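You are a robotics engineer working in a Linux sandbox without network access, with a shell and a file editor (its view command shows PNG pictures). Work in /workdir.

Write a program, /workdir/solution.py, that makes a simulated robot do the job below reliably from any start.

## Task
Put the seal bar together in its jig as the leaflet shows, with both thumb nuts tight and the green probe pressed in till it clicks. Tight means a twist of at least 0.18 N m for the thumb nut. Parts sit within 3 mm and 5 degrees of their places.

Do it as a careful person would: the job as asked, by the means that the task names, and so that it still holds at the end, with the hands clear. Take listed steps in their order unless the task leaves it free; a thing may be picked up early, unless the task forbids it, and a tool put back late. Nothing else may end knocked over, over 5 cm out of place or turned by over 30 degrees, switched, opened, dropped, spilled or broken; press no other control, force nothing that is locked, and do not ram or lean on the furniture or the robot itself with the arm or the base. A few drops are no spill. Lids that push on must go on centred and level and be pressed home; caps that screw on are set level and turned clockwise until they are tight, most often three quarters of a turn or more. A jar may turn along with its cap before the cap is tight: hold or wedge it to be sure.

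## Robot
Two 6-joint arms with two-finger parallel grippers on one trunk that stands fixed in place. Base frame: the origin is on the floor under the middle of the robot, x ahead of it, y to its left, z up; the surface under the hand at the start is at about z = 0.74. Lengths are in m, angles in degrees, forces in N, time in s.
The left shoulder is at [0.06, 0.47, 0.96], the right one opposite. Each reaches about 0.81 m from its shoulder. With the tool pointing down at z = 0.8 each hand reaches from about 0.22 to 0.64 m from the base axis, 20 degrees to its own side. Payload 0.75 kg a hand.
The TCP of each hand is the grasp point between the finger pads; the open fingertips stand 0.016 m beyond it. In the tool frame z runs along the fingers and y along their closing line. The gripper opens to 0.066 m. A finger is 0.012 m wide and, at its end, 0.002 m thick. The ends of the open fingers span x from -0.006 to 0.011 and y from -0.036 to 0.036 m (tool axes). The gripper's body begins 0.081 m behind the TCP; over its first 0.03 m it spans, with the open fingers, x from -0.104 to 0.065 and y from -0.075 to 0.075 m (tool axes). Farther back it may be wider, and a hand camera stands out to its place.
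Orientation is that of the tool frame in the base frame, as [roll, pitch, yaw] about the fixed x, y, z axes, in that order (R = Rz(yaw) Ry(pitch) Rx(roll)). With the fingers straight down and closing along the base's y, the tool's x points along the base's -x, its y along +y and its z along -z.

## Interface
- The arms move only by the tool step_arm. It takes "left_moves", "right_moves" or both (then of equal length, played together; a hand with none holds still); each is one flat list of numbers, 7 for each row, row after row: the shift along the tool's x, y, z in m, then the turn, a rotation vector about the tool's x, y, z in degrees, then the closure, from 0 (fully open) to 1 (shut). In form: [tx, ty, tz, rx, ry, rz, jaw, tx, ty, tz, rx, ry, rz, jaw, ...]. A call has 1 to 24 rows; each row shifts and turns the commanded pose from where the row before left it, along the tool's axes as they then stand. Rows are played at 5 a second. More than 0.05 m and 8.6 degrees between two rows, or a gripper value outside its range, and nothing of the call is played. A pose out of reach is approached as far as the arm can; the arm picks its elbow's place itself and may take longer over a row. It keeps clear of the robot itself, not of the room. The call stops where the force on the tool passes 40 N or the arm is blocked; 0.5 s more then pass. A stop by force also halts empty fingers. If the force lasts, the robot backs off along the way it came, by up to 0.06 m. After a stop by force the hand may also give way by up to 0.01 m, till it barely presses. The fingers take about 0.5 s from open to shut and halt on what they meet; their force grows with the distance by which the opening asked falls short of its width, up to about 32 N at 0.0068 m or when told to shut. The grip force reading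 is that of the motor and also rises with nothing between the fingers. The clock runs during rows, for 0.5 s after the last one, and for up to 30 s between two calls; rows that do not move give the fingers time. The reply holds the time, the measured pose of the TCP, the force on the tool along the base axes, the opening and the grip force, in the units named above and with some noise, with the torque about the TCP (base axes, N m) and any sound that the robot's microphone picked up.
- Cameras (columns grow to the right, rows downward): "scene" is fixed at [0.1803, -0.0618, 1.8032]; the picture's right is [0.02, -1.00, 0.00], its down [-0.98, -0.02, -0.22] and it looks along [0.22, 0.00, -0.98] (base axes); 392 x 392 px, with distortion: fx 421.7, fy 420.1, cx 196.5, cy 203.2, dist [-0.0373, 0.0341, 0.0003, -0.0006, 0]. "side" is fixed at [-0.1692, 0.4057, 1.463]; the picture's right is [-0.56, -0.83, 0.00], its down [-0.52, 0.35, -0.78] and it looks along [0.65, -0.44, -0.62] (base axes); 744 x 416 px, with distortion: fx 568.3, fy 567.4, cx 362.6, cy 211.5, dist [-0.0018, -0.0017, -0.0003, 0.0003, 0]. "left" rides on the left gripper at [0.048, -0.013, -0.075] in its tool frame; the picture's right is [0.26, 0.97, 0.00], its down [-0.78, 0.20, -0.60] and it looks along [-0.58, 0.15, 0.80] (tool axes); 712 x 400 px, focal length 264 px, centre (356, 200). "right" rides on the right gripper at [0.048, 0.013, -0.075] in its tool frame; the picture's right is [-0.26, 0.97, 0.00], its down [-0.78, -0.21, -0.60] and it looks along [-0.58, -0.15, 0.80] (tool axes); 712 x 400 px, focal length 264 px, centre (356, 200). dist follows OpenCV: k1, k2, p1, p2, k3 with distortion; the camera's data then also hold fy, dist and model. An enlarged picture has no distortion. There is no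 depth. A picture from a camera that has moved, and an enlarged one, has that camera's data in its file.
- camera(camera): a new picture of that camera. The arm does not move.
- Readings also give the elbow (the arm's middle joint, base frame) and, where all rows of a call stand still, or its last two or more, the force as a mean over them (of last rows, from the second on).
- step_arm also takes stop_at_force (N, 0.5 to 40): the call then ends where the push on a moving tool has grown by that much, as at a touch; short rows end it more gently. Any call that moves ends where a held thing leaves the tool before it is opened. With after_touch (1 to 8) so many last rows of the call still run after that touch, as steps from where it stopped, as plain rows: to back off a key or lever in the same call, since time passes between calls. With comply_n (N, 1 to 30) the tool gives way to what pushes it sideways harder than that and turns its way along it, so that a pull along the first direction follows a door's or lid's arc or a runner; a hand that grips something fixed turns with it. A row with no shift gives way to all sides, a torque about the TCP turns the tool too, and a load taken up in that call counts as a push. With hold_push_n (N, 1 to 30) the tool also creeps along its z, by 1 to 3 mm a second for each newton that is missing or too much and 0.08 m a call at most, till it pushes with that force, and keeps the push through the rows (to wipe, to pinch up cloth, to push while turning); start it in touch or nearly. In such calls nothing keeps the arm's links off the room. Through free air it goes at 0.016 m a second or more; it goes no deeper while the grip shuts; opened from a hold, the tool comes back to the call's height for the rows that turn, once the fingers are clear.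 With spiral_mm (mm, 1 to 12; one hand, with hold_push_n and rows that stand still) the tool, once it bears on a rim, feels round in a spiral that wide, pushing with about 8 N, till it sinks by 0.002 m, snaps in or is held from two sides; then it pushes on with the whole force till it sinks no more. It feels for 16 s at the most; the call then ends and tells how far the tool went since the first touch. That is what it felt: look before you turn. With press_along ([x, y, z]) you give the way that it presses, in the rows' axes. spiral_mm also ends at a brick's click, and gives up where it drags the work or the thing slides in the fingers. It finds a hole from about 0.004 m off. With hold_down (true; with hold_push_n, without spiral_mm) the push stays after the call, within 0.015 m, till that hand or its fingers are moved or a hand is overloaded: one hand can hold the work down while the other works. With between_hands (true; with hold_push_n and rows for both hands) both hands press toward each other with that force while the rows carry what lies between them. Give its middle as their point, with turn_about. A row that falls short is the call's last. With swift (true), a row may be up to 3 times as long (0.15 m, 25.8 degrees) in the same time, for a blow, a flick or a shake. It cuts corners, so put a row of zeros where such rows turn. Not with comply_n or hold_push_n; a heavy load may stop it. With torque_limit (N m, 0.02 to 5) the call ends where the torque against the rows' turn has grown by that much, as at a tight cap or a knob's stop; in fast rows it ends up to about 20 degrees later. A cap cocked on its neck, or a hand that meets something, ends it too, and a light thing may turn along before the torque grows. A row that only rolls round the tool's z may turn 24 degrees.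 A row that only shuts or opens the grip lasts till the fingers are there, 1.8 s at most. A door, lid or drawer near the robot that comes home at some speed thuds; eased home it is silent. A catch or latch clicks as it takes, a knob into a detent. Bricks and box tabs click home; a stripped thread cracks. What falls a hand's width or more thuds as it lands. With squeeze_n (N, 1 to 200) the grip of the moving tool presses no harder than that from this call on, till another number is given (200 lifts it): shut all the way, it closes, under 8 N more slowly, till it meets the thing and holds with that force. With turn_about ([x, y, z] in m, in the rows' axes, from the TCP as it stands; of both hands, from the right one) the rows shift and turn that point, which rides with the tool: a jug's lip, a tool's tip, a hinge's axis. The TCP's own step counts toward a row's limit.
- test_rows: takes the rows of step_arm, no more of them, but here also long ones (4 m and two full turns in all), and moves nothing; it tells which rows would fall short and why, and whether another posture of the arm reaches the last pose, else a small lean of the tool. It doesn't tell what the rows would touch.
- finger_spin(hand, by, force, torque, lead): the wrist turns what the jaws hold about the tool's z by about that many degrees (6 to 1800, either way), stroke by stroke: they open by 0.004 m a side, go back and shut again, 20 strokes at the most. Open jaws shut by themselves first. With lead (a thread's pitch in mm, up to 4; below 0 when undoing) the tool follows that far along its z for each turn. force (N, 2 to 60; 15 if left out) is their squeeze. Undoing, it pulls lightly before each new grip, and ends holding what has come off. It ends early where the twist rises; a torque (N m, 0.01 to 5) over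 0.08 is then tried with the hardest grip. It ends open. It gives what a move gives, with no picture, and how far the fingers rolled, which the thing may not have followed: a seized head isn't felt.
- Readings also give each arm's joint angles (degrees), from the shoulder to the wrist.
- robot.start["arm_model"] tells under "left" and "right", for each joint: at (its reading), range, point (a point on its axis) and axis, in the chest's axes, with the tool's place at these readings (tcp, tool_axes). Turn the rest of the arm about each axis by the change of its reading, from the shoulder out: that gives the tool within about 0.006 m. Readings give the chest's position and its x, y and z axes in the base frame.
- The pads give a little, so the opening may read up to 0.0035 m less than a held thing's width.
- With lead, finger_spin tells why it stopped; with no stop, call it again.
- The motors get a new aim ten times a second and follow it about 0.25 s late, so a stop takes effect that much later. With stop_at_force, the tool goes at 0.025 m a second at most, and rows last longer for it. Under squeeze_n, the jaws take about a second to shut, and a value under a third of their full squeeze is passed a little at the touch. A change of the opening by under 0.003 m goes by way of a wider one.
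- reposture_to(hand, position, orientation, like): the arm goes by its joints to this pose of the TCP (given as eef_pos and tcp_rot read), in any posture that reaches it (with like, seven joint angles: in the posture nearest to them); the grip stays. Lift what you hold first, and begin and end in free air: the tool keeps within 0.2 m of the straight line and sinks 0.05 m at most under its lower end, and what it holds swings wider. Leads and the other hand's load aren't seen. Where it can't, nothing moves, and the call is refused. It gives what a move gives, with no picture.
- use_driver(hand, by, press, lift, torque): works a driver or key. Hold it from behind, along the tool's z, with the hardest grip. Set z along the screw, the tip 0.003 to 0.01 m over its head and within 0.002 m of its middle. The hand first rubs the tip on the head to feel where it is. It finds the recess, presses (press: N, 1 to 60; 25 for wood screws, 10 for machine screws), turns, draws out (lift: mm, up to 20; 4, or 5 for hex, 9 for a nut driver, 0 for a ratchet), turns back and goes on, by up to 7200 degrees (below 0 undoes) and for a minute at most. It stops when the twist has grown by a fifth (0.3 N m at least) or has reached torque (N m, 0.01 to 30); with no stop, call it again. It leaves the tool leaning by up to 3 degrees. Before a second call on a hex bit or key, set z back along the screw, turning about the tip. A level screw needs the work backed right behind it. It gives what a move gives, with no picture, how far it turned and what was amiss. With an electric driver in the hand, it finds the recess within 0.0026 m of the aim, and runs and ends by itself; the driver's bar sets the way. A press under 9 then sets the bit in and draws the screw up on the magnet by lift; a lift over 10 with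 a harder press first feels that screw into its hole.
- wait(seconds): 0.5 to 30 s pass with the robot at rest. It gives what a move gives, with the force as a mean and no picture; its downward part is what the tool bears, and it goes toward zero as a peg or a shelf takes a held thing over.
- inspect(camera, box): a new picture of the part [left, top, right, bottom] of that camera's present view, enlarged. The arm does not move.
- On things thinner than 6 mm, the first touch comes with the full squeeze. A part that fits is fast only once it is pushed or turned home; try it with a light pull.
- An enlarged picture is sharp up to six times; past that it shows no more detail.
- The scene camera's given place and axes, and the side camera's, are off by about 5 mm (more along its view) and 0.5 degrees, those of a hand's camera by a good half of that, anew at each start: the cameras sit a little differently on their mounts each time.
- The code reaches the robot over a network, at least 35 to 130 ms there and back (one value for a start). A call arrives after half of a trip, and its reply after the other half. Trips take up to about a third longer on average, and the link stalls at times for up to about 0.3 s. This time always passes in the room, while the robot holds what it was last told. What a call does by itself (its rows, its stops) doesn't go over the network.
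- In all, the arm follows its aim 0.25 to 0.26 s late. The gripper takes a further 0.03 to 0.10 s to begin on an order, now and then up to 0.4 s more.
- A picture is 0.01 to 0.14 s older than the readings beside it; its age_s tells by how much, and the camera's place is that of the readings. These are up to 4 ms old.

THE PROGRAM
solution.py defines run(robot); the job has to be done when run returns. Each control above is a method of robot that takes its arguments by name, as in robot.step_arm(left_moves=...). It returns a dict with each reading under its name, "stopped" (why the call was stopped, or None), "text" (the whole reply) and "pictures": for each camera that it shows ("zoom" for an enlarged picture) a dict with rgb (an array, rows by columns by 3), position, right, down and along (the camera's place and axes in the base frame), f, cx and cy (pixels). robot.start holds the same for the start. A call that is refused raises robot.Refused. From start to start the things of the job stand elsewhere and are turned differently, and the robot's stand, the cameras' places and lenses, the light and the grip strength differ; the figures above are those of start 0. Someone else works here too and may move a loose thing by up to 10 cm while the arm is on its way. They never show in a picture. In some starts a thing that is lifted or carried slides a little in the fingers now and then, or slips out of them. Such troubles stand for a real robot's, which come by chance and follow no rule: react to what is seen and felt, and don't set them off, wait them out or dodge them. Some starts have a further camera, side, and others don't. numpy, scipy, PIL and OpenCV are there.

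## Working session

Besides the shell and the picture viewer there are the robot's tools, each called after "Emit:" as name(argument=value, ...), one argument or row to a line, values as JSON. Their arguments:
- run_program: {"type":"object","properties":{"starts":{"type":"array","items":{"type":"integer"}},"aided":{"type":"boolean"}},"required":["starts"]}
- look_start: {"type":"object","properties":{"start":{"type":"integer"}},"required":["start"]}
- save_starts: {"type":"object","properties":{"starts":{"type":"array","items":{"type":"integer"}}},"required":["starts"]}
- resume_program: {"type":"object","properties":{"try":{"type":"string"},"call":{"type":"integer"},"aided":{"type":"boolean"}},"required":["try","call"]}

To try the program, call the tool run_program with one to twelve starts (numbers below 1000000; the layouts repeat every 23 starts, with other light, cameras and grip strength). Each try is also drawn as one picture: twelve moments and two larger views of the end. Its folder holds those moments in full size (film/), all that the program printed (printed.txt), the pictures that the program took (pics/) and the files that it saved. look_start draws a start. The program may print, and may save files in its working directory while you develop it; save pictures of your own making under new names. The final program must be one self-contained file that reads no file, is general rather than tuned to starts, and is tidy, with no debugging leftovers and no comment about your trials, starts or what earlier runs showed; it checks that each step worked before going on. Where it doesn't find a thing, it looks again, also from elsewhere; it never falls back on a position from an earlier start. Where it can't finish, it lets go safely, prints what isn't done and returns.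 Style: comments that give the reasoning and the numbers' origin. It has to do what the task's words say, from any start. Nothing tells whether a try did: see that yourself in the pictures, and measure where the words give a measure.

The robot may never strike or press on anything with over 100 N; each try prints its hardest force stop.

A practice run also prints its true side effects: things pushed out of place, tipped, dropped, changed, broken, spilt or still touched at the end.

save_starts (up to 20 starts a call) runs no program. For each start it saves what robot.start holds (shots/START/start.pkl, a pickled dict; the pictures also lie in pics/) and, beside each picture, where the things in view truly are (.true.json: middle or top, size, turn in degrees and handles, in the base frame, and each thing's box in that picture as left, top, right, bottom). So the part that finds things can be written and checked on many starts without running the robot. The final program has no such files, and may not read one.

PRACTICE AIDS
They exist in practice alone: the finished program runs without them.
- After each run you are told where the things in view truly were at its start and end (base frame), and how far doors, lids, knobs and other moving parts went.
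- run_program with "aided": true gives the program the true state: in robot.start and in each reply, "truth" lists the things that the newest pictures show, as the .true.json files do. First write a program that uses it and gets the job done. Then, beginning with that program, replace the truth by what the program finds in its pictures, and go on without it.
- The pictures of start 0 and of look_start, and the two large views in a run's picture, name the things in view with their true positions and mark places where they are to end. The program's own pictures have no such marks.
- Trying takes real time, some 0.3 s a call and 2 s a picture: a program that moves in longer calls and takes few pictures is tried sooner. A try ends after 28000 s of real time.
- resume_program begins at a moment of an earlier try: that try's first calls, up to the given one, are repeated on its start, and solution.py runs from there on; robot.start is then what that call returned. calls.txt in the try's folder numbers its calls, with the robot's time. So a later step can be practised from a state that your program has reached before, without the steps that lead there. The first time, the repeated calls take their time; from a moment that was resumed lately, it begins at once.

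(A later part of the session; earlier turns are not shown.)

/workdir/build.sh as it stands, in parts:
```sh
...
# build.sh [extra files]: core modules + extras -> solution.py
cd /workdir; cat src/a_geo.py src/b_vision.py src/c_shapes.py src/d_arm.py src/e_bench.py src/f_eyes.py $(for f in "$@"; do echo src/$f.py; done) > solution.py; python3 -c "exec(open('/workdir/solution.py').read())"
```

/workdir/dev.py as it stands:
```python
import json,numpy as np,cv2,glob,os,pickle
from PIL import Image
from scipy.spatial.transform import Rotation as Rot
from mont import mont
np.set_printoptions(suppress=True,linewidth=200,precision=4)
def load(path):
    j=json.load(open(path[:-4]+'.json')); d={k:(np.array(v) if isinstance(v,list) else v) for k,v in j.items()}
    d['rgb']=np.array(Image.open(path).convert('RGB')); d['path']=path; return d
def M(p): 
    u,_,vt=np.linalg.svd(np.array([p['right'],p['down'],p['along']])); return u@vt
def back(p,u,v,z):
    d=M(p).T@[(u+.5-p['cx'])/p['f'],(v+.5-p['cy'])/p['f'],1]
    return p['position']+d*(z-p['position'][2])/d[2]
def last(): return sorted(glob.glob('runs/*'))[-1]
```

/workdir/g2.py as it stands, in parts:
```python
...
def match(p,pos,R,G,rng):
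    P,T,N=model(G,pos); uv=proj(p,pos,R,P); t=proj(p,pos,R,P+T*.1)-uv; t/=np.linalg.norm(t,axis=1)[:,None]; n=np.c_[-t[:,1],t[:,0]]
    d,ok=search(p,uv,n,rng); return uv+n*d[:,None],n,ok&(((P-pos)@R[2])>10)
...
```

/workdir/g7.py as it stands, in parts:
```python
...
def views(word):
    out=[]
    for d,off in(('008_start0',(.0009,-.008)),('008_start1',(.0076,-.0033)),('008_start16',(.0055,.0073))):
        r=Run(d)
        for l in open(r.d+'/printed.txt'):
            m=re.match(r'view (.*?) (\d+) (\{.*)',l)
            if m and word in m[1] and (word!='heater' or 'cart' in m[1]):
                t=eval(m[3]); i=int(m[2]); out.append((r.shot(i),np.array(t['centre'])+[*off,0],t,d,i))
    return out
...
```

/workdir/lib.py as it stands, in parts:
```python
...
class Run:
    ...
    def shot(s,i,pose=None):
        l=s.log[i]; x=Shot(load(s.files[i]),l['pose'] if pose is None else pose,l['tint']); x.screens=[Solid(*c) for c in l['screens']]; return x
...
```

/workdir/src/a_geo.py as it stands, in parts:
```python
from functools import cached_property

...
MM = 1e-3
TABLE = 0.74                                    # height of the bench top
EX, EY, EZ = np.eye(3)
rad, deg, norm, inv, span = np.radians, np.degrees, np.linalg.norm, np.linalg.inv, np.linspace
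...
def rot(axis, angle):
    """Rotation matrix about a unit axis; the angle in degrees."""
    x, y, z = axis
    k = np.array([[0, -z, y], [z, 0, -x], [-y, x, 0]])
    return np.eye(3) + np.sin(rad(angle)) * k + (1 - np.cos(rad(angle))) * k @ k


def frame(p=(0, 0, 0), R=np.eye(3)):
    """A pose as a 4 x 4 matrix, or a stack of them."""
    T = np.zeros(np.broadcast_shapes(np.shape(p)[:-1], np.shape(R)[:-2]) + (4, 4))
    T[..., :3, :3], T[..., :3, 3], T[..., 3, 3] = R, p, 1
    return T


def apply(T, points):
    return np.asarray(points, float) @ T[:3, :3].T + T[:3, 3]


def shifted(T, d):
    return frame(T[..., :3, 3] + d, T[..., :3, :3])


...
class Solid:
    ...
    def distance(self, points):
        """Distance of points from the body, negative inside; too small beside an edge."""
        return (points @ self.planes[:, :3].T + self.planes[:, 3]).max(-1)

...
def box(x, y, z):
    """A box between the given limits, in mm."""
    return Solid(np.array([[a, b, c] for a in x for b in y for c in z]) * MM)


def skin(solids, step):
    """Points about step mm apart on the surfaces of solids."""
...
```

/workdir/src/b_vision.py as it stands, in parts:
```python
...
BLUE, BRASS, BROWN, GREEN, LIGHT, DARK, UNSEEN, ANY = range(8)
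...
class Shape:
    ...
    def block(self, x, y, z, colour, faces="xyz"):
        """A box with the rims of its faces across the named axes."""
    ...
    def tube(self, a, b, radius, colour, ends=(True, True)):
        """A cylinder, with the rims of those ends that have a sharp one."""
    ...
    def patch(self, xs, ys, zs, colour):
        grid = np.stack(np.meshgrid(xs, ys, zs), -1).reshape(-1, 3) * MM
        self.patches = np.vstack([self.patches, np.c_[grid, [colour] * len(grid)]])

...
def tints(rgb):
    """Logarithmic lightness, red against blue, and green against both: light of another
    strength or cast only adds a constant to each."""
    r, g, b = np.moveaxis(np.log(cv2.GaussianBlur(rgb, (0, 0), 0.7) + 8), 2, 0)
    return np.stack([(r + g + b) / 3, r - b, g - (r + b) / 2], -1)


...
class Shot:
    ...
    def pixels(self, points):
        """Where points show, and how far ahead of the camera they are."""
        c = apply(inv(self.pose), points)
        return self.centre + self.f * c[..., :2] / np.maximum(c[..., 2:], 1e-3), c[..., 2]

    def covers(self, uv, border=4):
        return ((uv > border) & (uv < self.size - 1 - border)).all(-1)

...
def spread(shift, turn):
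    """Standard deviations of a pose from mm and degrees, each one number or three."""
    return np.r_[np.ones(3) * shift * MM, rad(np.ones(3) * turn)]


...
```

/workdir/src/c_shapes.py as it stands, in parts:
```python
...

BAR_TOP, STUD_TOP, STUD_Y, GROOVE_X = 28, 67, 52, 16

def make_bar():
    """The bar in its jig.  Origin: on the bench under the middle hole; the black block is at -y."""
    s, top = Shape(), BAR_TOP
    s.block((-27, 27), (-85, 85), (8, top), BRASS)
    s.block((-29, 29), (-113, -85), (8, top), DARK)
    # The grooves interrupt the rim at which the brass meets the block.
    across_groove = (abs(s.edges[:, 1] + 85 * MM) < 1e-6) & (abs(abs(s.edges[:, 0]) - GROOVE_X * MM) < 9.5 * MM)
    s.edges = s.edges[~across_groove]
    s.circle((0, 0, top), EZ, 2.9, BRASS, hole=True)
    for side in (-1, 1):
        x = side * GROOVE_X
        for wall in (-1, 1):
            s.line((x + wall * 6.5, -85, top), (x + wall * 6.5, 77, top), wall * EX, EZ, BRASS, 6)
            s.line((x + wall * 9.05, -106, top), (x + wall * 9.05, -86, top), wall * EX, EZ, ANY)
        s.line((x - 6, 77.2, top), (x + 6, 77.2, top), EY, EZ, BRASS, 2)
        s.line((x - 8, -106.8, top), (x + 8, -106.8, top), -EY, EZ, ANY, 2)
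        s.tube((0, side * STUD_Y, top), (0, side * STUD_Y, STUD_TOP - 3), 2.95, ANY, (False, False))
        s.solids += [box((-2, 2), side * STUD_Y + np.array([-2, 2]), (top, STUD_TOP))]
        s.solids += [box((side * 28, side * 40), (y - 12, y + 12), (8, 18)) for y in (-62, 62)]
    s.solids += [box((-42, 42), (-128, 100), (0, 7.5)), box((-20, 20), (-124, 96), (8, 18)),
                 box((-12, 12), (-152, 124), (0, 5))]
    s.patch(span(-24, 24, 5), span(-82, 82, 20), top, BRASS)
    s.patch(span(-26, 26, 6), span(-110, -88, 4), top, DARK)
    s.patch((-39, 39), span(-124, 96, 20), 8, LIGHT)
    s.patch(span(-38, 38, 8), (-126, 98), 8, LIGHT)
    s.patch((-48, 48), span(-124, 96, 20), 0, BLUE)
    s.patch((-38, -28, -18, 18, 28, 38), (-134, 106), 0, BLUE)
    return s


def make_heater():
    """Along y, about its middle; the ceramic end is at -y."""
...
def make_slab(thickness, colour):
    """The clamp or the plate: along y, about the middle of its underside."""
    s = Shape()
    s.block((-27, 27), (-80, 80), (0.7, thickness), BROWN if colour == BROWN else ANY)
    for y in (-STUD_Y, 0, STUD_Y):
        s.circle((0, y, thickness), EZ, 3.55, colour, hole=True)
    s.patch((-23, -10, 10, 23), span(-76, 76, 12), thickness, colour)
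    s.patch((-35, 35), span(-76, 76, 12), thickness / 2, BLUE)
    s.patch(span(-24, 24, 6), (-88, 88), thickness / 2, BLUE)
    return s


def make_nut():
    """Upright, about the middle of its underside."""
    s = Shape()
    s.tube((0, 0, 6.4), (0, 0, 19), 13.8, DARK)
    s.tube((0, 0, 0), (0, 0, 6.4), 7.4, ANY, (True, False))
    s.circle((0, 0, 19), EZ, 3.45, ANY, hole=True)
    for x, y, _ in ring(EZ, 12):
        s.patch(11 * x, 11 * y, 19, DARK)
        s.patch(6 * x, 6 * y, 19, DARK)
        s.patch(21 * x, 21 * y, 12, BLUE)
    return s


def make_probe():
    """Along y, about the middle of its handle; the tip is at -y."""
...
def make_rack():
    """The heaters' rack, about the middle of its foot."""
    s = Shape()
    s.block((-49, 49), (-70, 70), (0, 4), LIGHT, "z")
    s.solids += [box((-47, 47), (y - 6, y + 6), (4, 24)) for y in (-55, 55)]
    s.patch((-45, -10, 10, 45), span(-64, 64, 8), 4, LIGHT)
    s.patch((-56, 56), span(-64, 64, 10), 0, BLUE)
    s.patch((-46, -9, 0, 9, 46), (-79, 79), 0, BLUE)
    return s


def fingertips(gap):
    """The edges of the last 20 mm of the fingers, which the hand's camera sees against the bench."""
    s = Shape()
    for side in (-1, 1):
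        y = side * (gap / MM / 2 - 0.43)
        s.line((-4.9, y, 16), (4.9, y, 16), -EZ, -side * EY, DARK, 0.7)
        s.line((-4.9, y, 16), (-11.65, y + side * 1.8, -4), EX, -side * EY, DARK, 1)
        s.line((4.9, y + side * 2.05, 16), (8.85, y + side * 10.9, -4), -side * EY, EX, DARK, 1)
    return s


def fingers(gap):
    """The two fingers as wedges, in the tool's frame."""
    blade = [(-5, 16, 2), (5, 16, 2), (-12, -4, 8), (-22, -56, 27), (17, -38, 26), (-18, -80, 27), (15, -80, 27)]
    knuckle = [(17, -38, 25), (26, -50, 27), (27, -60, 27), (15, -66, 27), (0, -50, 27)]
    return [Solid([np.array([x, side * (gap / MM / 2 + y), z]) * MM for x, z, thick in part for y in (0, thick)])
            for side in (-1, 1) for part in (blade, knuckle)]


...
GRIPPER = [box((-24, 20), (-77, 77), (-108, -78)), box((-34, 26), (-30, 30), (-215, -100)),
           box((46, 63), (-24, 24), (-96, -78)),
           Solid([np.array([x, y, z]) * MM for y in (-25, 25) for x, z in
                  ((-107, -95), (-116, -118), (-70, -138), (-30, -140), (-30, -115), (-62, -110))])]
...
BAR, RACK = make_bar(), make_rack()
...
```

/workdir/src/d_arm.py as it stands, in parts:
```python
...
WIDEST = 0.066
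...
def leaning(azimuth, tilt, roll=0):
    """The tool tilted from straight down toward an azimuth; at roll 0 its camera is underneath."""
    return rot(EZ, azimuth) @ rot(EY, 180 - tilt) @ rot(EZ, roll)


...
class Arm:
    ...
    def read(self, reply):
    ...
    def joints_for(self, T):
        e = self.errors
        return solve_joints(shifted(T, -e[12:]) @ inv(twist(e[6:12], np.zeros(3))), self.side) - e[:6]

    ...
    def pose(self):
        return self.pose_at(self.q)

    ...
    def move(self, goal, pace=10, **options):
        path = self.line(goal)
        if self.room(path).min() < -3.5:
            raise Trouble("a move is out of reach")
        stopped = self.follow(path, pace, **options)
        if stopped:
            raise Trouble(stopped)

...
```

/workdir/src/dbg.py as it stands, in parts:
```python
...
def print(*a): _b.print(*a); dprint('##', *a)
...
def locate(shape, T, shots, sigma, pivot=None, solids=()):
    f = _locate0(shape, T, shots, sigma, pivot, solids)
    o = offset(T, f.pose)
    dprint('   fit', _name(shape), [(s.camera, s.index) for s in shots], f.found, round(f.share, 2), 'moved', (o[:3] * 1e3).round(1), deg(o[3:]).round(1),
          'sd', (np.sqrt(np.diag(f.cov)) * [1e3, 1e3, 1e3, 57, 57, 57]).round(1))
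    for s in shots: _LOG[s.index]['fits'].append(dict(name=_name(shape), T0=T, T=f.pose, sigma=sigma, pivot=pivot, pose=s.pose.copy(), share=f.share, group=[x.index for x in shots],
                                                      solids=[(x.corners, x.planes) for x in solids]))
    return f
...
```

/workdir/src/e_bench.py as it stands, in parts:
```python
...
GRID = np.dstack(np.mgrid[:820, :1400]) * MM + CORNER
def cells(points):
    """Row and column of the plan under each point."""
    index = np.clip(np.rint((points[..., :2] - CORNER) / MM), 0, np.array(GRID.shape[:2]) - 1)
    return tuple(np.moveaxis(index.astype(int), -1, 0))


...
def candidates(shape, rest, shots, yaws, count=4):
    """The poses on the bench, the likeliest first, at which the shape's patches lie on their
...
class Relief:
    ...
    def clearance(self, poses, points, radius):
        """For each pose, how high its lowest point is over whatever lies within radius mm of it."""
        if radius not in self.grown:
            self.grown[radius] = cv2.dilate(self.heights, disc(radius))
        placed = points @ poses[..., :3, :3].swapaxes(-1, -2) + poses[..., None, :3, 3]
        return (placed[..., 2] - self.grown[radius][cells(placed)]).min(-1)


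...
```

View /workdir/v/a.png

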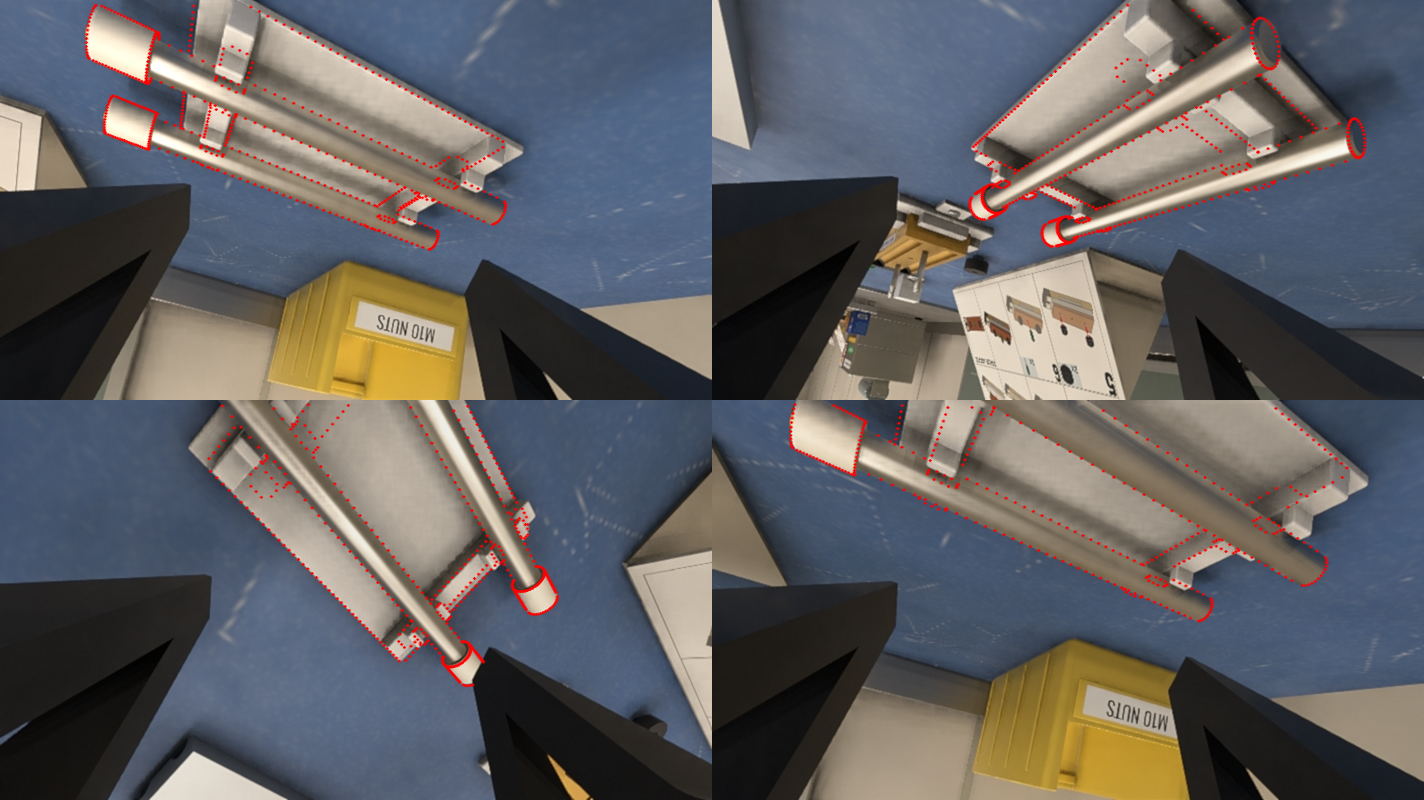

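View /workdir/v/b.png

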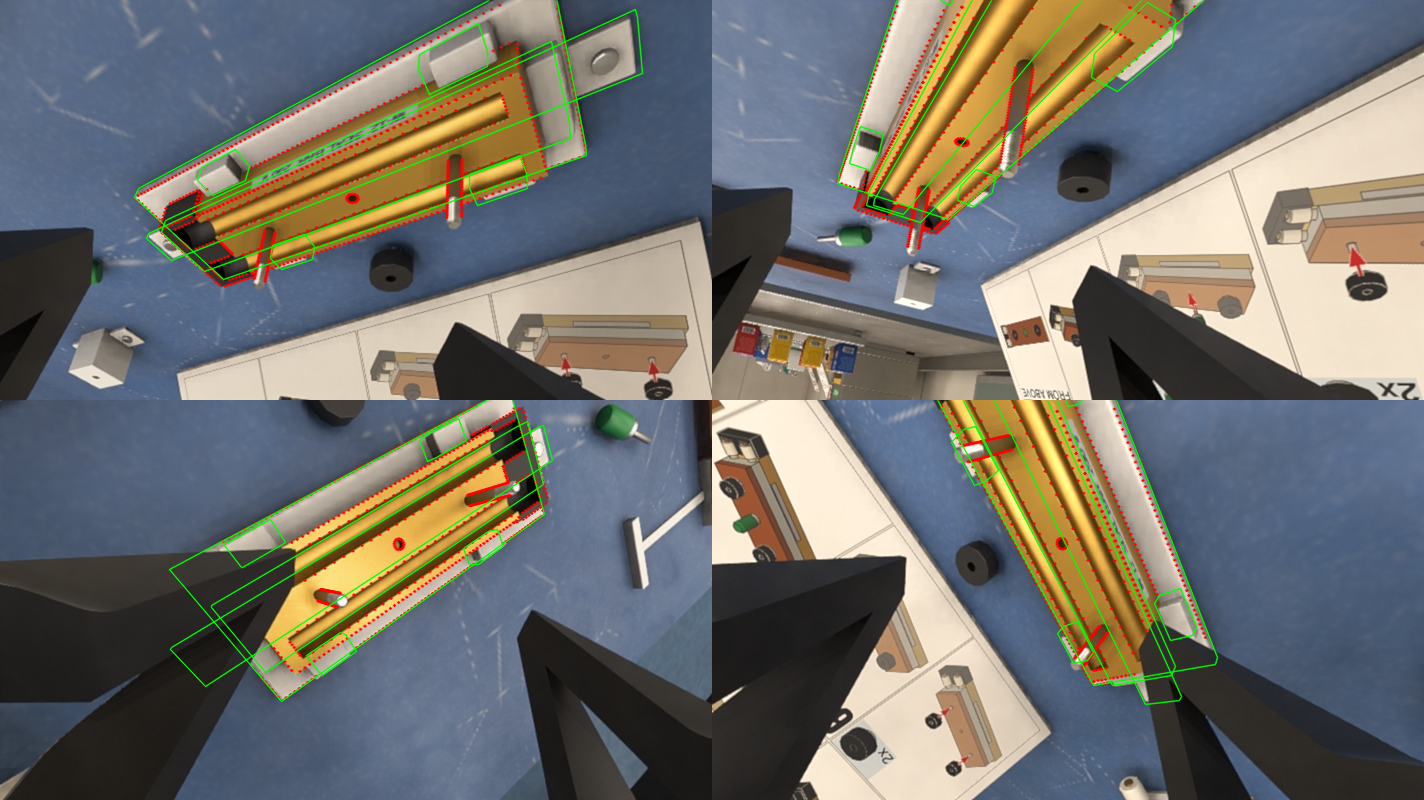

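```bash
cd /workdir; python3 - <<'E'
s=open('src/c_shapes.py').read()
s=s.replace('''    s.solids += [box((-42, 42), (-128, 100), (0, 7.5)), box((-20, 20), (-124, 96), (8, 18)),
                 box((-12, 12), (-152, 124), (0, 5))]
''','''    s.block((-42, 42), (-128.2, 100.1), (0, 6.9), LIGHT, "z")
    s.solids += [box((-20, 20), (-124, 96), (8, 18)), box((-12, 12), (-152, 124), (0, 5))]
''')
s=s.replace("box((side * 28, side * 40), (y - 12, y + 12), (8, 18))","box((side * 28, side * 38), (y - 11, y + 11), (8, 18))")
i=s.index("    s.block((-49, 49)"); j=s.index("def fingertips")
s=s[:i]+'''    s.block((-50.4, 50.4), (-73, 73), (0, 3), LIGHT, "z")
    s.solids += [box((-45, 45), (y - 5.5, y + 5.5), (3, 23)) for y in (-55, 55)]
    s.patch((-46, -10, 0, 10, 46), span(-66, 66, 8), 3, ANY)
    s.patch((-58, 58), span(-66, 66, 10), 0, BLUE)
    s.patch((-46, -9, 0, 9, 46), (-81, 81), 0, BLUE)
    return s


'''+s[j:]
open('src/c_shapes.py','w').write(s)
E
cat > src/g_plan.py <<'E'


# ---------------------------------------------------------------- how to hold things

class Kind:
    """A kind of part.  It is pinched across its x, and seats are its places in the bar's frame."""

    def __init__(self, name, shape, width, rest, seats, above, turns, grips, costs, shallower=0, fall=0):
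        self.name, self.shape, self.width = name, shape, width * MM
        self.rest = frame(rest * MM * EZ)       # as it lies on the bench
        self.seats = [frame(np.array(seat[:3]) * MM, rot(EX, seat[3])) for seat in seats]
        self.above = above * MM                 # over its seat by this much, it touches nothing
        self.turns = frame(R=np.array(turns))   # those that leave it looking the same
        self.shallower = shallower * MM         # how much higher it may be pinched
        self.fall = fall * MM                   # from how high it may be let go
        self.skin = skin(shape.solids, 6)
        body = np.array([apply(grip, BODY) for grip in grips])
        apart = np.min([solid.distance(body).min(1) for solid in shape.solids], axis=0) > 4 * MM
        self.grips, self.costs = np.array(grips)[apart], np.array(costs)[apart]


def pinches(places, height, lowest, leans, rolls, off_centre):
    """Poses of the tool in a part's frame, and their costs.  The tool leans about the closing
    line and aims at (0, place, height); the lower corner of a fingertip gets down to lowest."""
    grips, costs = [], []
    for place, lean, roll in product(places, leans, rolls):
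        R = rot(EX, lean) @ leaning(90, 0, roll)
        beyond = (height - lowest - 5 * abs(np.sin(rad(lean)))) / np.cos(rad(lean))
        grips.append(frame((np.array([0, place, height]) + R[:, 2] * (beyond - 16)) * MM, R))
        costs.append(off_centre * abs(place) + (lean / 25) ** 2)
    return grips, costs


BODY = skin(GRIPPER, 12)
LEANS, HALF_TURN = range(-56, 57, 4), [np.eye(3), rot(EZ, 180)]
# The fingers cannot follow a heater into its groove, so it rolls the last millimetres by itself.
HEATER = Kind("heater", make_heater(), 12.5, 7.3, [(x, -14.9, BAR_TOP, 0) for x in (GROOVE_X, -GROOVE_X)], 12,
              [rot(EY, a) for a in range(-45, 46, 5)], *pinches(range(-30, 46, 10), 0, -4, LEANS, (0, 180), 0.15), fall=9)
CLAMP = Kind("clamp", make_slab(16, LIGHT), 54, 0, [(0, 0, BAR_TOP, 0)], STUD_TOP - BAR_TOP,
             HALF_TURN, *pinches(range(-24, 25, 6), 10, 2, LEANS, (0,), 0.3), shallower=4)
PLATE = Kind("plate", make_slab(10, BROWN), 54, 0, [(0, 0, CLAMP_TOP, 0)], STUD_TOP - CLAMP_TOP,
             HALF_TURN, *pinches(range(-36, 37, 6), 7, 1.5, LEANS, (0,), 0.15), shallower=2.5)
NUT = Kind("nut", make_nut(), 27.3, 0, [(0, y, PLATE_TOP, 0) for y in (STUD_Y, -STUD_Y)], STUD_TOP - PLATE_TOP,
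           [rot(EZ, a) for a in range(0, 360, 10)], *pinches((0,), 13, 4, LEANS, (0,), 0), shallower=5)
# The probe lies down but goes in upright, so the tool leans toward its tip both times.
PROBE = Kind("probe", make_probe(), 18, 9, [(0, 0, PLATE_TOP + 19, 90)], 33,
             [rot(EY, a) for a in range(0, 360, 10)], *pinches((2,), 0, -6.5, LEANS, (0, 180), 0), shallower=4)


def hand_room(poses, opening, ground):
    """For poses of the hand: by how much it must be raised for the fingers to clear the
    ground, and a mark for the room that the whole hand then has (minus infinity: too little)."""
    points = skin(fingers(opening), 5)
    raised = np.maximum(0, 0.9 * MM - ground.clearance(poses, points, 1))
    poses = shifted(poses, np.outer(raised, EZ))
    mark = 4 * (ground.clearance(poses, points, 5) > 0) + np.clip(ground.clearance(poses, BODY, 12) / MM, -10, 16) / 3
    return raised, np.where(ground.clearance(poses, BODY, 5) > 3 * MM, mark, -np.inf)


def rate(arm, kind, pose, ground, wanted, opening, give, above=0.03):
    """For each wanted grip of a part at this pose: the mark of the best way to take it up, and
    the tool's pose then.  The tool may stay higher by give, and must be able to rise by above."""
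    tools = pose @ kind.turns @ kind.grips[:, None]
    marks = np.full(tools.shape[:2], -np.inf)
    fit = wanted[:, None] & (tools[..., 2, 2] < -0.2) & (abs(tools[..., 2, 1]) < (0.7 if kind is HEATER else 0.35))
    if fit.any():
        room = np.minimum(*(arm.room(arm.joints_for(shifted(tools[fit], up * EZ))) for up in (0, above)))
        fit[fit], room = room > 0, room[room > 0]
    if fit.any():
        raised, mark = hand_room(tools[fit], opening, ground)
        # One finger lower than the other, or the hand held higher, makes the grip less sure.
        mark += 2.5 * np.sqrt(np.minimum(room, 14)) - 12 * abs(tools[fit][:, 2, 1]) - raised / MM
        marks[fit] = np.where(raised <= give, mark, -np.inf)
        tools[fit] = shifted(tools[fit], np.outer(raised, EZ))
    return marks.max(1), tools[np.arange(len(tools)), marks.argmax(1)]


class Move:
    """One arm taking a part from one pose to another, with the tool's poses there."""

    def __init__(self, mark, arm, pick, opening, target, place):
        self.mark, self.arm, self.pick, self.opening, self.target, self.place = mark, arm, pick, opening, target, place


def plan_move(arms, kind, pose, target, ground, above):
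    """The best move of a part to the target in one grip, or None."""
    moves = []
    for arm in arms:
        there, places = rate(arm, kind, target, ground, kind.costs < np.inf, kind.width + 5 * MM, kind.fall, above)
        for spare, cost in ((12, 0), (6, 5)):
            opening = min(WIDEST, kind.width + spare * MM)
            here, picks = rate(arm, kind, pose, ground, there > -np.inf, opening, kind.shallower)
            marks = here + there - kind.costs - cost
            best = marks.argmax()
            moves.append(Move(marks[best], arm, picks[best], opening, target, places[best]))
    best = max(moves, key=lambda move: move.mark)
    return best if best.mark > -np.inf else None


def spots(kind, free, near):
    """Poses on free parts of the bench, those nearest to a point first."""
    room = cv2.distanceTransform(free.astype(np.uint8), cv2.DIST_L2, 5) * MM
    yaws = (0,) if kind is NUT else range(0, 360 if len(kind.turns) > 2 else 180, 30)
    found = []
    for (x, y), yaw in product(GRID[::30, ::30][room[::30, ::30] > 0.03], yaws):
        T = frame((x, y, TABLE), rot(EZ, yaw)) @ kind.rest
        if room[cells(apply(T, kind.skin))].min() > 16 * MM:
            found.append(T)
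    return sorted(found, key=lambda T: norm(T[:2, 3] - near))


def plan_detour(arms, kind, pose, seat, ground, free):
    """A move to a place on the bench from which some arm can bring the part to its seat."""
    found = []
    for spot in spots(kind, free, np.array([0.4, 0.5 * seat[1, 3]]))[:150]:
        first = plan_move(arms, kind, pose, spot, ground, 0.03)
        second = first and plan_move(arms, kind, spot, seat, ground, kind.above)
        if second:
            found.append((first.mark + second.mark, first))
            if len(found) == 6:
                break
    return max(found, key=lambda f: f[0])[1] if found else None
E
sed -i 's/^BAR_TOP, STUD_TOP, STUD_Y, GROOVE_X = 28, 67, 52, 16/BAR_TOP, CLAMP_TOP, PLATE_TOP, STUD_TOP, STUD_Y, GROOVE_X = 28, 44, 54, 67, 52, 16/' src/c_shapes.py
sed -i 's/^from functools import cached_property/from functools import cached_property\nfrom itertools import product/' src/a_geo.py
cat > h3.py <<'E'
from lib import *
import re,time
def data(k):
    r=Run(('011' if k<10 else '012')+f'_start{k}'); L=open(r.d+'/dbg.txt').read().split('\n')
    truth=eval([l for l in L if l.startswith('truth')][0][6:]); bar=r.log[4]['fits'][0]['T']
    tb=[t for t in truth if t['name']=='seal bar'][0]; off=bar[:3,3]-[tb['centre'][0],tb['centre'][1]+.014,.74]
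    return r,truth,bar,off,[r.shot(i) for i in range(5,9)]
if __name__=='__main__':
  for k in range(20):
    r,truth,bar,off,shots=data(k); out=f'{k} off {(off*1e3).round(0)[:2]} '
    for kind,word,rest,yaws in((RACK,'xx',frame(),range(0,180,4)),(HEATER,'cart',frame((0,0,.02)),range(0,360,3)),(CLAMP,'clamp',CLAMP.rest,range(0,180,4)),(PLATE,'plate',frame((0,0,.005)),range(0,180,4)),(NUT,'nut',NUT.rest,[0]),(PROBE,'probe',PROBE.rest,range(0,360,8))):
        shape=getattr(kind,'shape',kind); t=time.time()
        P=[np.array(t['centre'])+off for t in truth if word in t['name']] or [bar[:3,3]+[.021,.287,0]]
        out+=f'| {word} '
        for T in candidates(shape,rest,shots,yaws,len(P)+1):
            c=apply(T,[0,-.019 if kind is PROBE else 0,0]); d=min(norm(c[:2]-p[:2]) for p in P)
            ss=[s for s in shots if s.covers(s.pixels(T[:3,3])[0],10)]
            f=locate(shape,T,ss,spread((3,3,.5),(.5,.5,3)) if kind is not PLATE else spread(4,(7,7,3)))
            out+=f'{d*1e3:.0f}:{f.share:.2f} '
    print(out)
E
time python3 h3.py
```

```text
0 off [ 1. -8.] | xx 5:0.76 1:0.76 | cart 3:0.68 3:0.68 26:0.30 | clamp 3:0.74 1:0.74 | plate 2:0.99 27:0.40 | nut 2:0.72 1:0.61 496:0.20 | probe 2:0.54 
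1 off [ 8. -3.] | xx 3:0.83 1:0.83 | cart 4:0.60 1:0.68 26:0.32 | clamp 2:0.87 18:0.92 | plate 3:0.97 20:0.97 | nut 5:0.61 255:0.33 227:0.27 | probe 1:0.56 
2 off [3. 5.] | xx 5:0.81 2:0.74 | cart 1:0.73 3:0.68 26:0.42 | clamp 2:0.88 18:0.88 | plate 1:0.97 21:0.79 | nut 1:0.76 2:0.70 274:0.36 | probe 1:0.57 
3 off [ -1. -18.] | xx 3:0.79 2:0.79 | cart 3:0.72 3:0.72 27:0.42 | clamp 1:0.96 20:0.95 | plate 1:0.82 21:0.80 | nut 0:0.80 4:0.77 238:0.37 | probe 2:0.63 
4 off [-3. -8.] | xx 4:0.65 3:0.65 | cart 5:0.62 3:0.66 25:0.34 | clamp 2:0.92 21:0.92 | plate 3:0.65 21:0.65 | nut 2:0.66 3:0.71 355:0.21 | probe 2:0.58 
5 off [9. 1.] | xx 3:0.77 4:0.73 | cart 1:0.86 3:0.84 27:0.29 | clamp 2:0.75 19:0.75 | plate 1:0.72 20:0.72 | nut 1:0.75 5:0.82 232:0.17 | probe 2:0.77 
6 off [2. 2.] | xx 4:0.78 4:0.78 | cart 4:0.71 4:0.67 17:0.36 | clamp 4:0.90 5:0.90 | plate 3:0.82 21:0.83 | nut 1:0.81 2:0.76 603:0.36 | probe 6:0.50 
7 off [-16.   8.] | xx 2:0.78 3:0.80 | cart 2:0.68 2:0.73 27:0.39 | clamp 2:0.98 19:0.98 | plate 2:0.83 19:0.83 | nut 1:0.86 4:0.83 302:0.18 | probe 4:0.75 
8 off [-3.  5.] | xx 2:0.72 2:0.73 | cart 2:0.72 2:0.76 26:0.33 | clamp 3:0.93 23:0.93 | plate 5:0.85 26:0.77 | nut 2:0.75 6:0.78 408:0.31 | probe 3:0.53 
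9 off [-12.   2.] | xx 5:0.74 2:0.75 | cart 2:0.82 2:0.86 27:0.36 | clamp 1:0.81 20:0.80 | plate 2:0.70 22:0.67 | nut 4:0.76 3:0.78 628:0.16 | probe 4:0.60 
10 off [8. 9.] | xx 2:0.63 2:0.64 | cart 3:0.63 3:0.64 18:0.30 | clamp 1:0.77 20:0.77 | plate 2:0.62 22:0.62 | nut 3:0.73 1:0.76 455:0.16 | probe 3:0.66 
11 off [-5. -2.] | xx 0:0.73 2:0.73 | cart 4:0.82 4:0.79 14:0.38 | clamp 0:0.83 22:0.83 | plate 1:0.54 3:0.53 | nut 1:0.83 3:0.72 622:0.24 | probe 3:0.60 
12 off [15.  5.] | xx 3:0.80 1:0.80 | cart 1:0.70 2:0.74 27:0.33 | clamp 2:0.76 18:0.75 | plate 2:0.83 27:0.82 | nut 3:0.69 286:0.07 284:0.00 | probe 3:0.63 
13 off [0. 2.] | xx 4:0.83 2:0.84 | cart 3:0.71 1:0.72 25:0.34 | clamp 1:1.00 1:1.00 | plate 3:0.63 4:0.63 | nut 1:0.56 112:0.29 376:0.28 | probe 2:0.68 
14 off [-9. -4.] | xx 4:0.72 1:0.70 | cart 1:0.69 1:0.65 26:0.31 | clamp 1:0.75 20:0.54 | plate 1:1.00 2:1.00 | nut 2:0.69 2:0.71 590:0.21 | probe 0:0.69 
15 off [ 3. 10.] | xx 2:0.82 2:0.81 | cart 4:0.67 4:0.72 24:0.39 | clamp 1:0.97 21:0.97 | plate 3:0.82 30:0.41 | nut 2:0.73 1:0.74 492:0.34 | probe 1:0.73 
16 off [6. 7.] | xx 3:0.85 0:0.84 | cart 2:0.70 2:0.64 25:0.40 | clamp 3:0.80 20:0.80 | plate 2:0.64 22:0.64 | nut 1:0.56 2:0.83 189:0.13 | probe 1:0.63 
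17 off [3. 2.] | xx 2:0.67 4:0.68 | cart 3:0.89 3:0.90 24:0.31 | clamp 5:0.90 16:0.91 | plate 5:0.61 3:0.62 | nut 3:0.72 5:0.84 578:0.21 | probe 1:0.49 
18 off [13.  3.] | xx 3:0.75 2:0.76 | cart 4:0.68 4:0.67 23:0.34 | clamp 3:0.90 19:0.89 | plate 1:0.64 28:0.64 | nut 1:0.74 4:0.77 247:0.36 | probe 2:0.77 
19 off [ 7. -4.] | xx 2:0.79 3:0.74 | cart 2:0.69 3:0.72 24:0.30 | clamp 1:1.00 21:1.00 | plate 3:0.56 24:0.81 | nut 3:0.78 1:0.70 313:0.22 | probe 1:0.58 
real	2m11.678s
user	2m44.144s
sys	0m1.342s
```

```bash
cd /workdir; python3 - <<'E'
s=open('src/c_shapes.py').read()
s=s.replace("s.tube((0, 0, 6.4), (0, 0, 19), 13.8, DARK)","s.tube((0, 0, 6.4), (0, 0, 19), 13.8, ANY)")
s=s.replace("11 * y, 19, DARK)","11 * y, 19, ANY)").replace("6 * y, 19, DARK)","6 * y, 19, ANY)")
s=s.replace("    s.patch(span(-24, 24, 6), (-88, 88), thickness / 2, BLUE)","    s.patch(span(-22, 22, 8), (-76, 76), thickness, colour)\n    s.patch(span(-24, 24, 8), (-88, 88), thickness / 2, BLUE)")
open('src/c_shapes.py','w').write(s)
E
cat > h4.py <<'E'
from h3 import *
L=[]
for k in range(20):
    r,truth,bar,off,shots=data(k); out=f'{k} '
    views=[re.match(r'view (.*?) (\d+) (\{.*)',l) for l in open(r.d+'/dbg.txt')]; views=[(eval(m[3]),int(m[2])) for m in views if m]
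    for kind,word,rest,yaws in((HEATER,'cart',frame((0,0,.02)),range(0,360,3)),(CLAMP,'clamp',CLAMP.rest,range(0,180,4)),(PLATE,'plate',frame((0,0,.005)),range(0,180,4)),(NUT,'nut',NUT.rest,[0]),(PROBE,'probe',PROBE.rest,range(0,360,8))):
        shape=kind.shape; V=[v for v in views if word in v[0]['name']]; out+=f'| {word} '
        for T in candidates(shape,rest,shots,yaws,len(V)):
            t,i=min(V,key=lambda v:norm(np.array(v[0]['centre'])[:2]-T[:2,3]))
            f=locate(shape,T,[r.shot(i)],spread((3,3,.5),(.5,.5,3)) if kind is not PLATE else spread(4,(7,7,3)))
            c=apply(f.pose,[0,-.019 if kind is PROBE else 0,{CLAMP:.008,PLATE:.005,NUT:.0095}.get(kind,0)])
            e=((c-off-t['centre'])*1e3).round(0).astype(int)
            out+=f'{e[0]},{e[1]},{e[2]}:{f.share:.2f} '+(f't{deg(np.arccos(f.pose[2,2])):.0f}/{t["tilt"]} ' if kind is PLATE else '')
    s=shots; light=np.zeros(GRID.shape[:2])
    # lightness of bench and floor
    vals=[]
    for x in(-.3,-.27,-.2,.08):
        P=np.array([[bar[0,3]+x,y,.74] for y in span(-.35,.35,60)]); v=[]
        for sh,i in zip(shots,range(5,9)):
            uv,_=sh.pixels(P); ok=sh.covers(uv); t=tints(sh.rgb)-r.log[i]['tint']; u=uv[ok].astype(int)
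            t=t[u[:,1],u[:,0]]; v+=list(t[t[:,1]<.22,0])
        vals.append(np.percentile(v,[5,95]).round(2).tolist() if v else None)
    print(out); L.append(vals)
for l in L: print(l)
E
time python3 h4.py
```

```text
0 | cart 0,0,0:0.66 0,0,0:0.66 | clamp 0,0,-1:0.92 | plate 0,-1,-1:0.94 t15/15 | nut 1,0,0:0.69 0,0,0:0.82 | probe 1,0,0:0.47 
1 | cart -1,0,0:0.63 -1,1,0:0.73 | clamp 0,-1,0:0.91 | plate 1,-1,-3:1.00 t5/4 | nut 1,-1,0:0.65 2,0,0:0.67 | probe 1,-1,0:0.66 
2 | cart 1,0,0:0.71 1,1,0:0.69 | clamp 1,1,0:0.95 | plate 0,0,-5:0.72 t1/0 | nut -1,1,0:0.80 0,1,0:0.95 | probe -1,0,0:0.55 
3 | cart -1,0,0:0.74 -1,0,0:0.69 | clamp 0,-1,0:0.81 | plate 2,-1,-2:0.92 t1/0 | nut 1,0,0:0.81 2,0,0:0.87 | probe 0,0,0:0.79 
4 | cart 2,0,0:0.71 2,0,0:0.69 | clamp 1,2,0:0.97 | plate -3,1,0:0.72 t1/12 | nut 0,1,0:0.91 -2,-1,0:0.92 | probe -1,2,0:0.48 
5 | cart 1,0,0:0.89 1,0,0:0.89 | clamp 0,0,0:0.85 | plate 0,-1,-2:0.98 t6/6 | nut 0,0,0:0.78 -1,0,0:0.76 | probe -1,-1,0:0.68 
6 | cart -3,0,0:0.73 -3,1,0:0.70 | clamp -1,-3,0:0.96 | plate 2,-1,-4:0.97 t4/4 | nut 0,1,0:0.89 3,0,0:0.90 | probe 4,0,0:0.50 
7 | cart 1,0,0:0.73 1,1,0:0.73 | clamp 0,1,0:0.99 | plate 1,0,-4:1.00 t9/10 | nut 0,0,0:0.84 -1,0,0:0.86 | probe -1,0,0:0.90 
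8 | cart 2,0,0:0.78 2,0,0:0.70 | clamp 0,0,-1:0.89 | plate -2,1,-1:0.99 t1/0 | nut -1,-1,0:0.87 -2,0,0:0.84 | probe -3,1,0:0.54 
9 | cart -1,1,0:0.86 0,0,0:0.81 | clamp 0,0,-1:0.93 | plate 0,-2,-2:0.57 t12/12 | nut 1,0,0:0.77 -66,-89,1:0.00 | probe 1,-1,0:0.69 
10 | cart 1,0,0:0.65 1,0,0:0.68 | clamp 0,1,0:0.94 | plate 1,1,-5:0.99 t3/4 | nut 0,1,0:0.90 0,1,0:0.84 | probe 0,0,0:0.72 
11 | cart 0,1,0:0.77 0,0,0:0.80 | clamp 0,0,-1:0.98 | plate 1,-2,-3:0.95 t1/0 | nut 0,-1,0:0.76 0,0,0:0.76 | probe 0,0,0:0.68 
12 | cart 0,0,0:0.67 0,0,0:0.70 | clamp 0,0,0:0.71 | plate 0,-1,-7:0.89 t0/0 | nut 1,0,0:0.66 1,1,0:0.82 | probe 1,2,0:0.29 
13 | cart 0,0,0:0.71 0,0,0:0.75 | clamp 0,0,-1:1.00 | plate 0,0,-3:0.79 t1/0 | nut 0,0,0:0.78 0,0,0:0.70 | probe -1,1,0:0.59 
14 | cart -1,0,0:0.66 -1,0,0:0.68 | clamp -1,0,0:0.94 | plate 0,0,-1:1.00 t3/0 | nut 1,-1,0:0.69 1,0,1:0.90 | probe 0,0,0:0.70 
15 | cart 2,1,0:0.67 2,0,0:0.68 | clamp 2,1,0:0.99 | plate 1,1,-4:0.95 t1/0 | nut -1,1,0:0.90 -1,0,0:0.86 | probe -1,0,0:0.43 
16 | cart 1,0,0:0.68 1,1,0:0.70 | clamp 1,0,0:0.94 | plate -1,0,-3:0.83 t1/0 | nut 0,0,0:0.71 -1,0,0:0.78 | probe -1,0,0:0.68 
17 | cart -3,0,0:0.87 -3,1,0:0.85 | clamp -3,-2,0:0.95 | plate 4,-3,-6:0.98 t5/5 | nut 1,-1,1:0.74 4,0,0:0.77 | probe 3,0,0:0.54 
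18 | cart -1,0,0:0.70 -1,0,0:0.64 | clamp -1,-1,-1:0.94 | plate 2,-1,-4:1.00 t4/4 | nut 2,0,0:0.83 -237,-197,0:0.00 | probe 0,1,0:0.85 
19 | cart 2,0,0:0.66 2,0,0:0.73 | clamp 0,0,-1:0.96 | plate -2,0,-3:0.74 t1/0 | nut -1,2,0:0.70 -1,0,0:0.71 | probe -1,0,0:0.73 
[[-0.7, -0.23], [-0.68, -0.29], [-0.09, 0.2], [-0.1, 0.19]]
[[-0.31, 0.07], [-0.55, 0.06], [0.16, 0.35], [0.05, 0.32]]
[None, [-0.96, -0.36], [0.0, 0.21], [-0.03, 0.23]]
[None, [-0.78, -0.29], [-0.29, 0.17], [-0.07, 0.16]]
[[-0.64, -0.25], [-0.81, -0.46], [-0.22, 0.2], [-0.18, 0.18]]
[[-0.54, -0.19], [-0.68, -0.3], [0.02, 0.32], [0.03, 0.31]]
[None, None, [-0.3, 0.11], [-0.01, 0.19]]
[[-0.69, -0.38], [-0.8, -0.38], [-0.1, 0.17], [-0.14, 0.16]]
[[-0.35, -0.08], [-0.44, -0.1], [0.19, 0.36], [0.08, 0.32]]
[[-1.41, -0.11], [-1.45, -0.12], [-0.03, 0.12], [-0.14, 0.1]]
[[-0.79, -0.34], [-0.71, -0.34], [0.02, 0.21], [-0.04, 0.15]]
[[-0.38, -0.1], [-0.62, -0.08], [0.34, 0.45], [0.22, 0.43]]
[[-0.32, -0.07], [-0.34, -0.06], [0.08, 0.26], [-0.01, 0.28]]
[[-0.25, 0.05], [-0.3, 0.04], [0.15, 0.32], [0.0, 0.32]]
[[-0.78, -0.23], [-0.71, -0.27], [-0.14, 0.08], [-0.26, 0.05]]
[[-0.52, -0.31], [-0.7, -0.44], [0.0, 0.23], [-0.05, 0.16]]
[[-0.5, -0.15], [-0.51, -0.2], [-0.17, 0.07], [-0.2, 0.06]]
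[[-0.57, -0.25], [-0.56, -0.22], [0.03, 0.23], [0.01, 0.24]]
[[-0.63, -0.28], [-0.64, -0.27], [-0.15, 0.24], [-0.17, 0.16]]
[[-0.38, -0.14], [-1.23, -0.15], [-0.05, 0.18], [-0.07, 0.2]]
real	1m45.575s
user	2m2.031s
sys	0m2.606s
```

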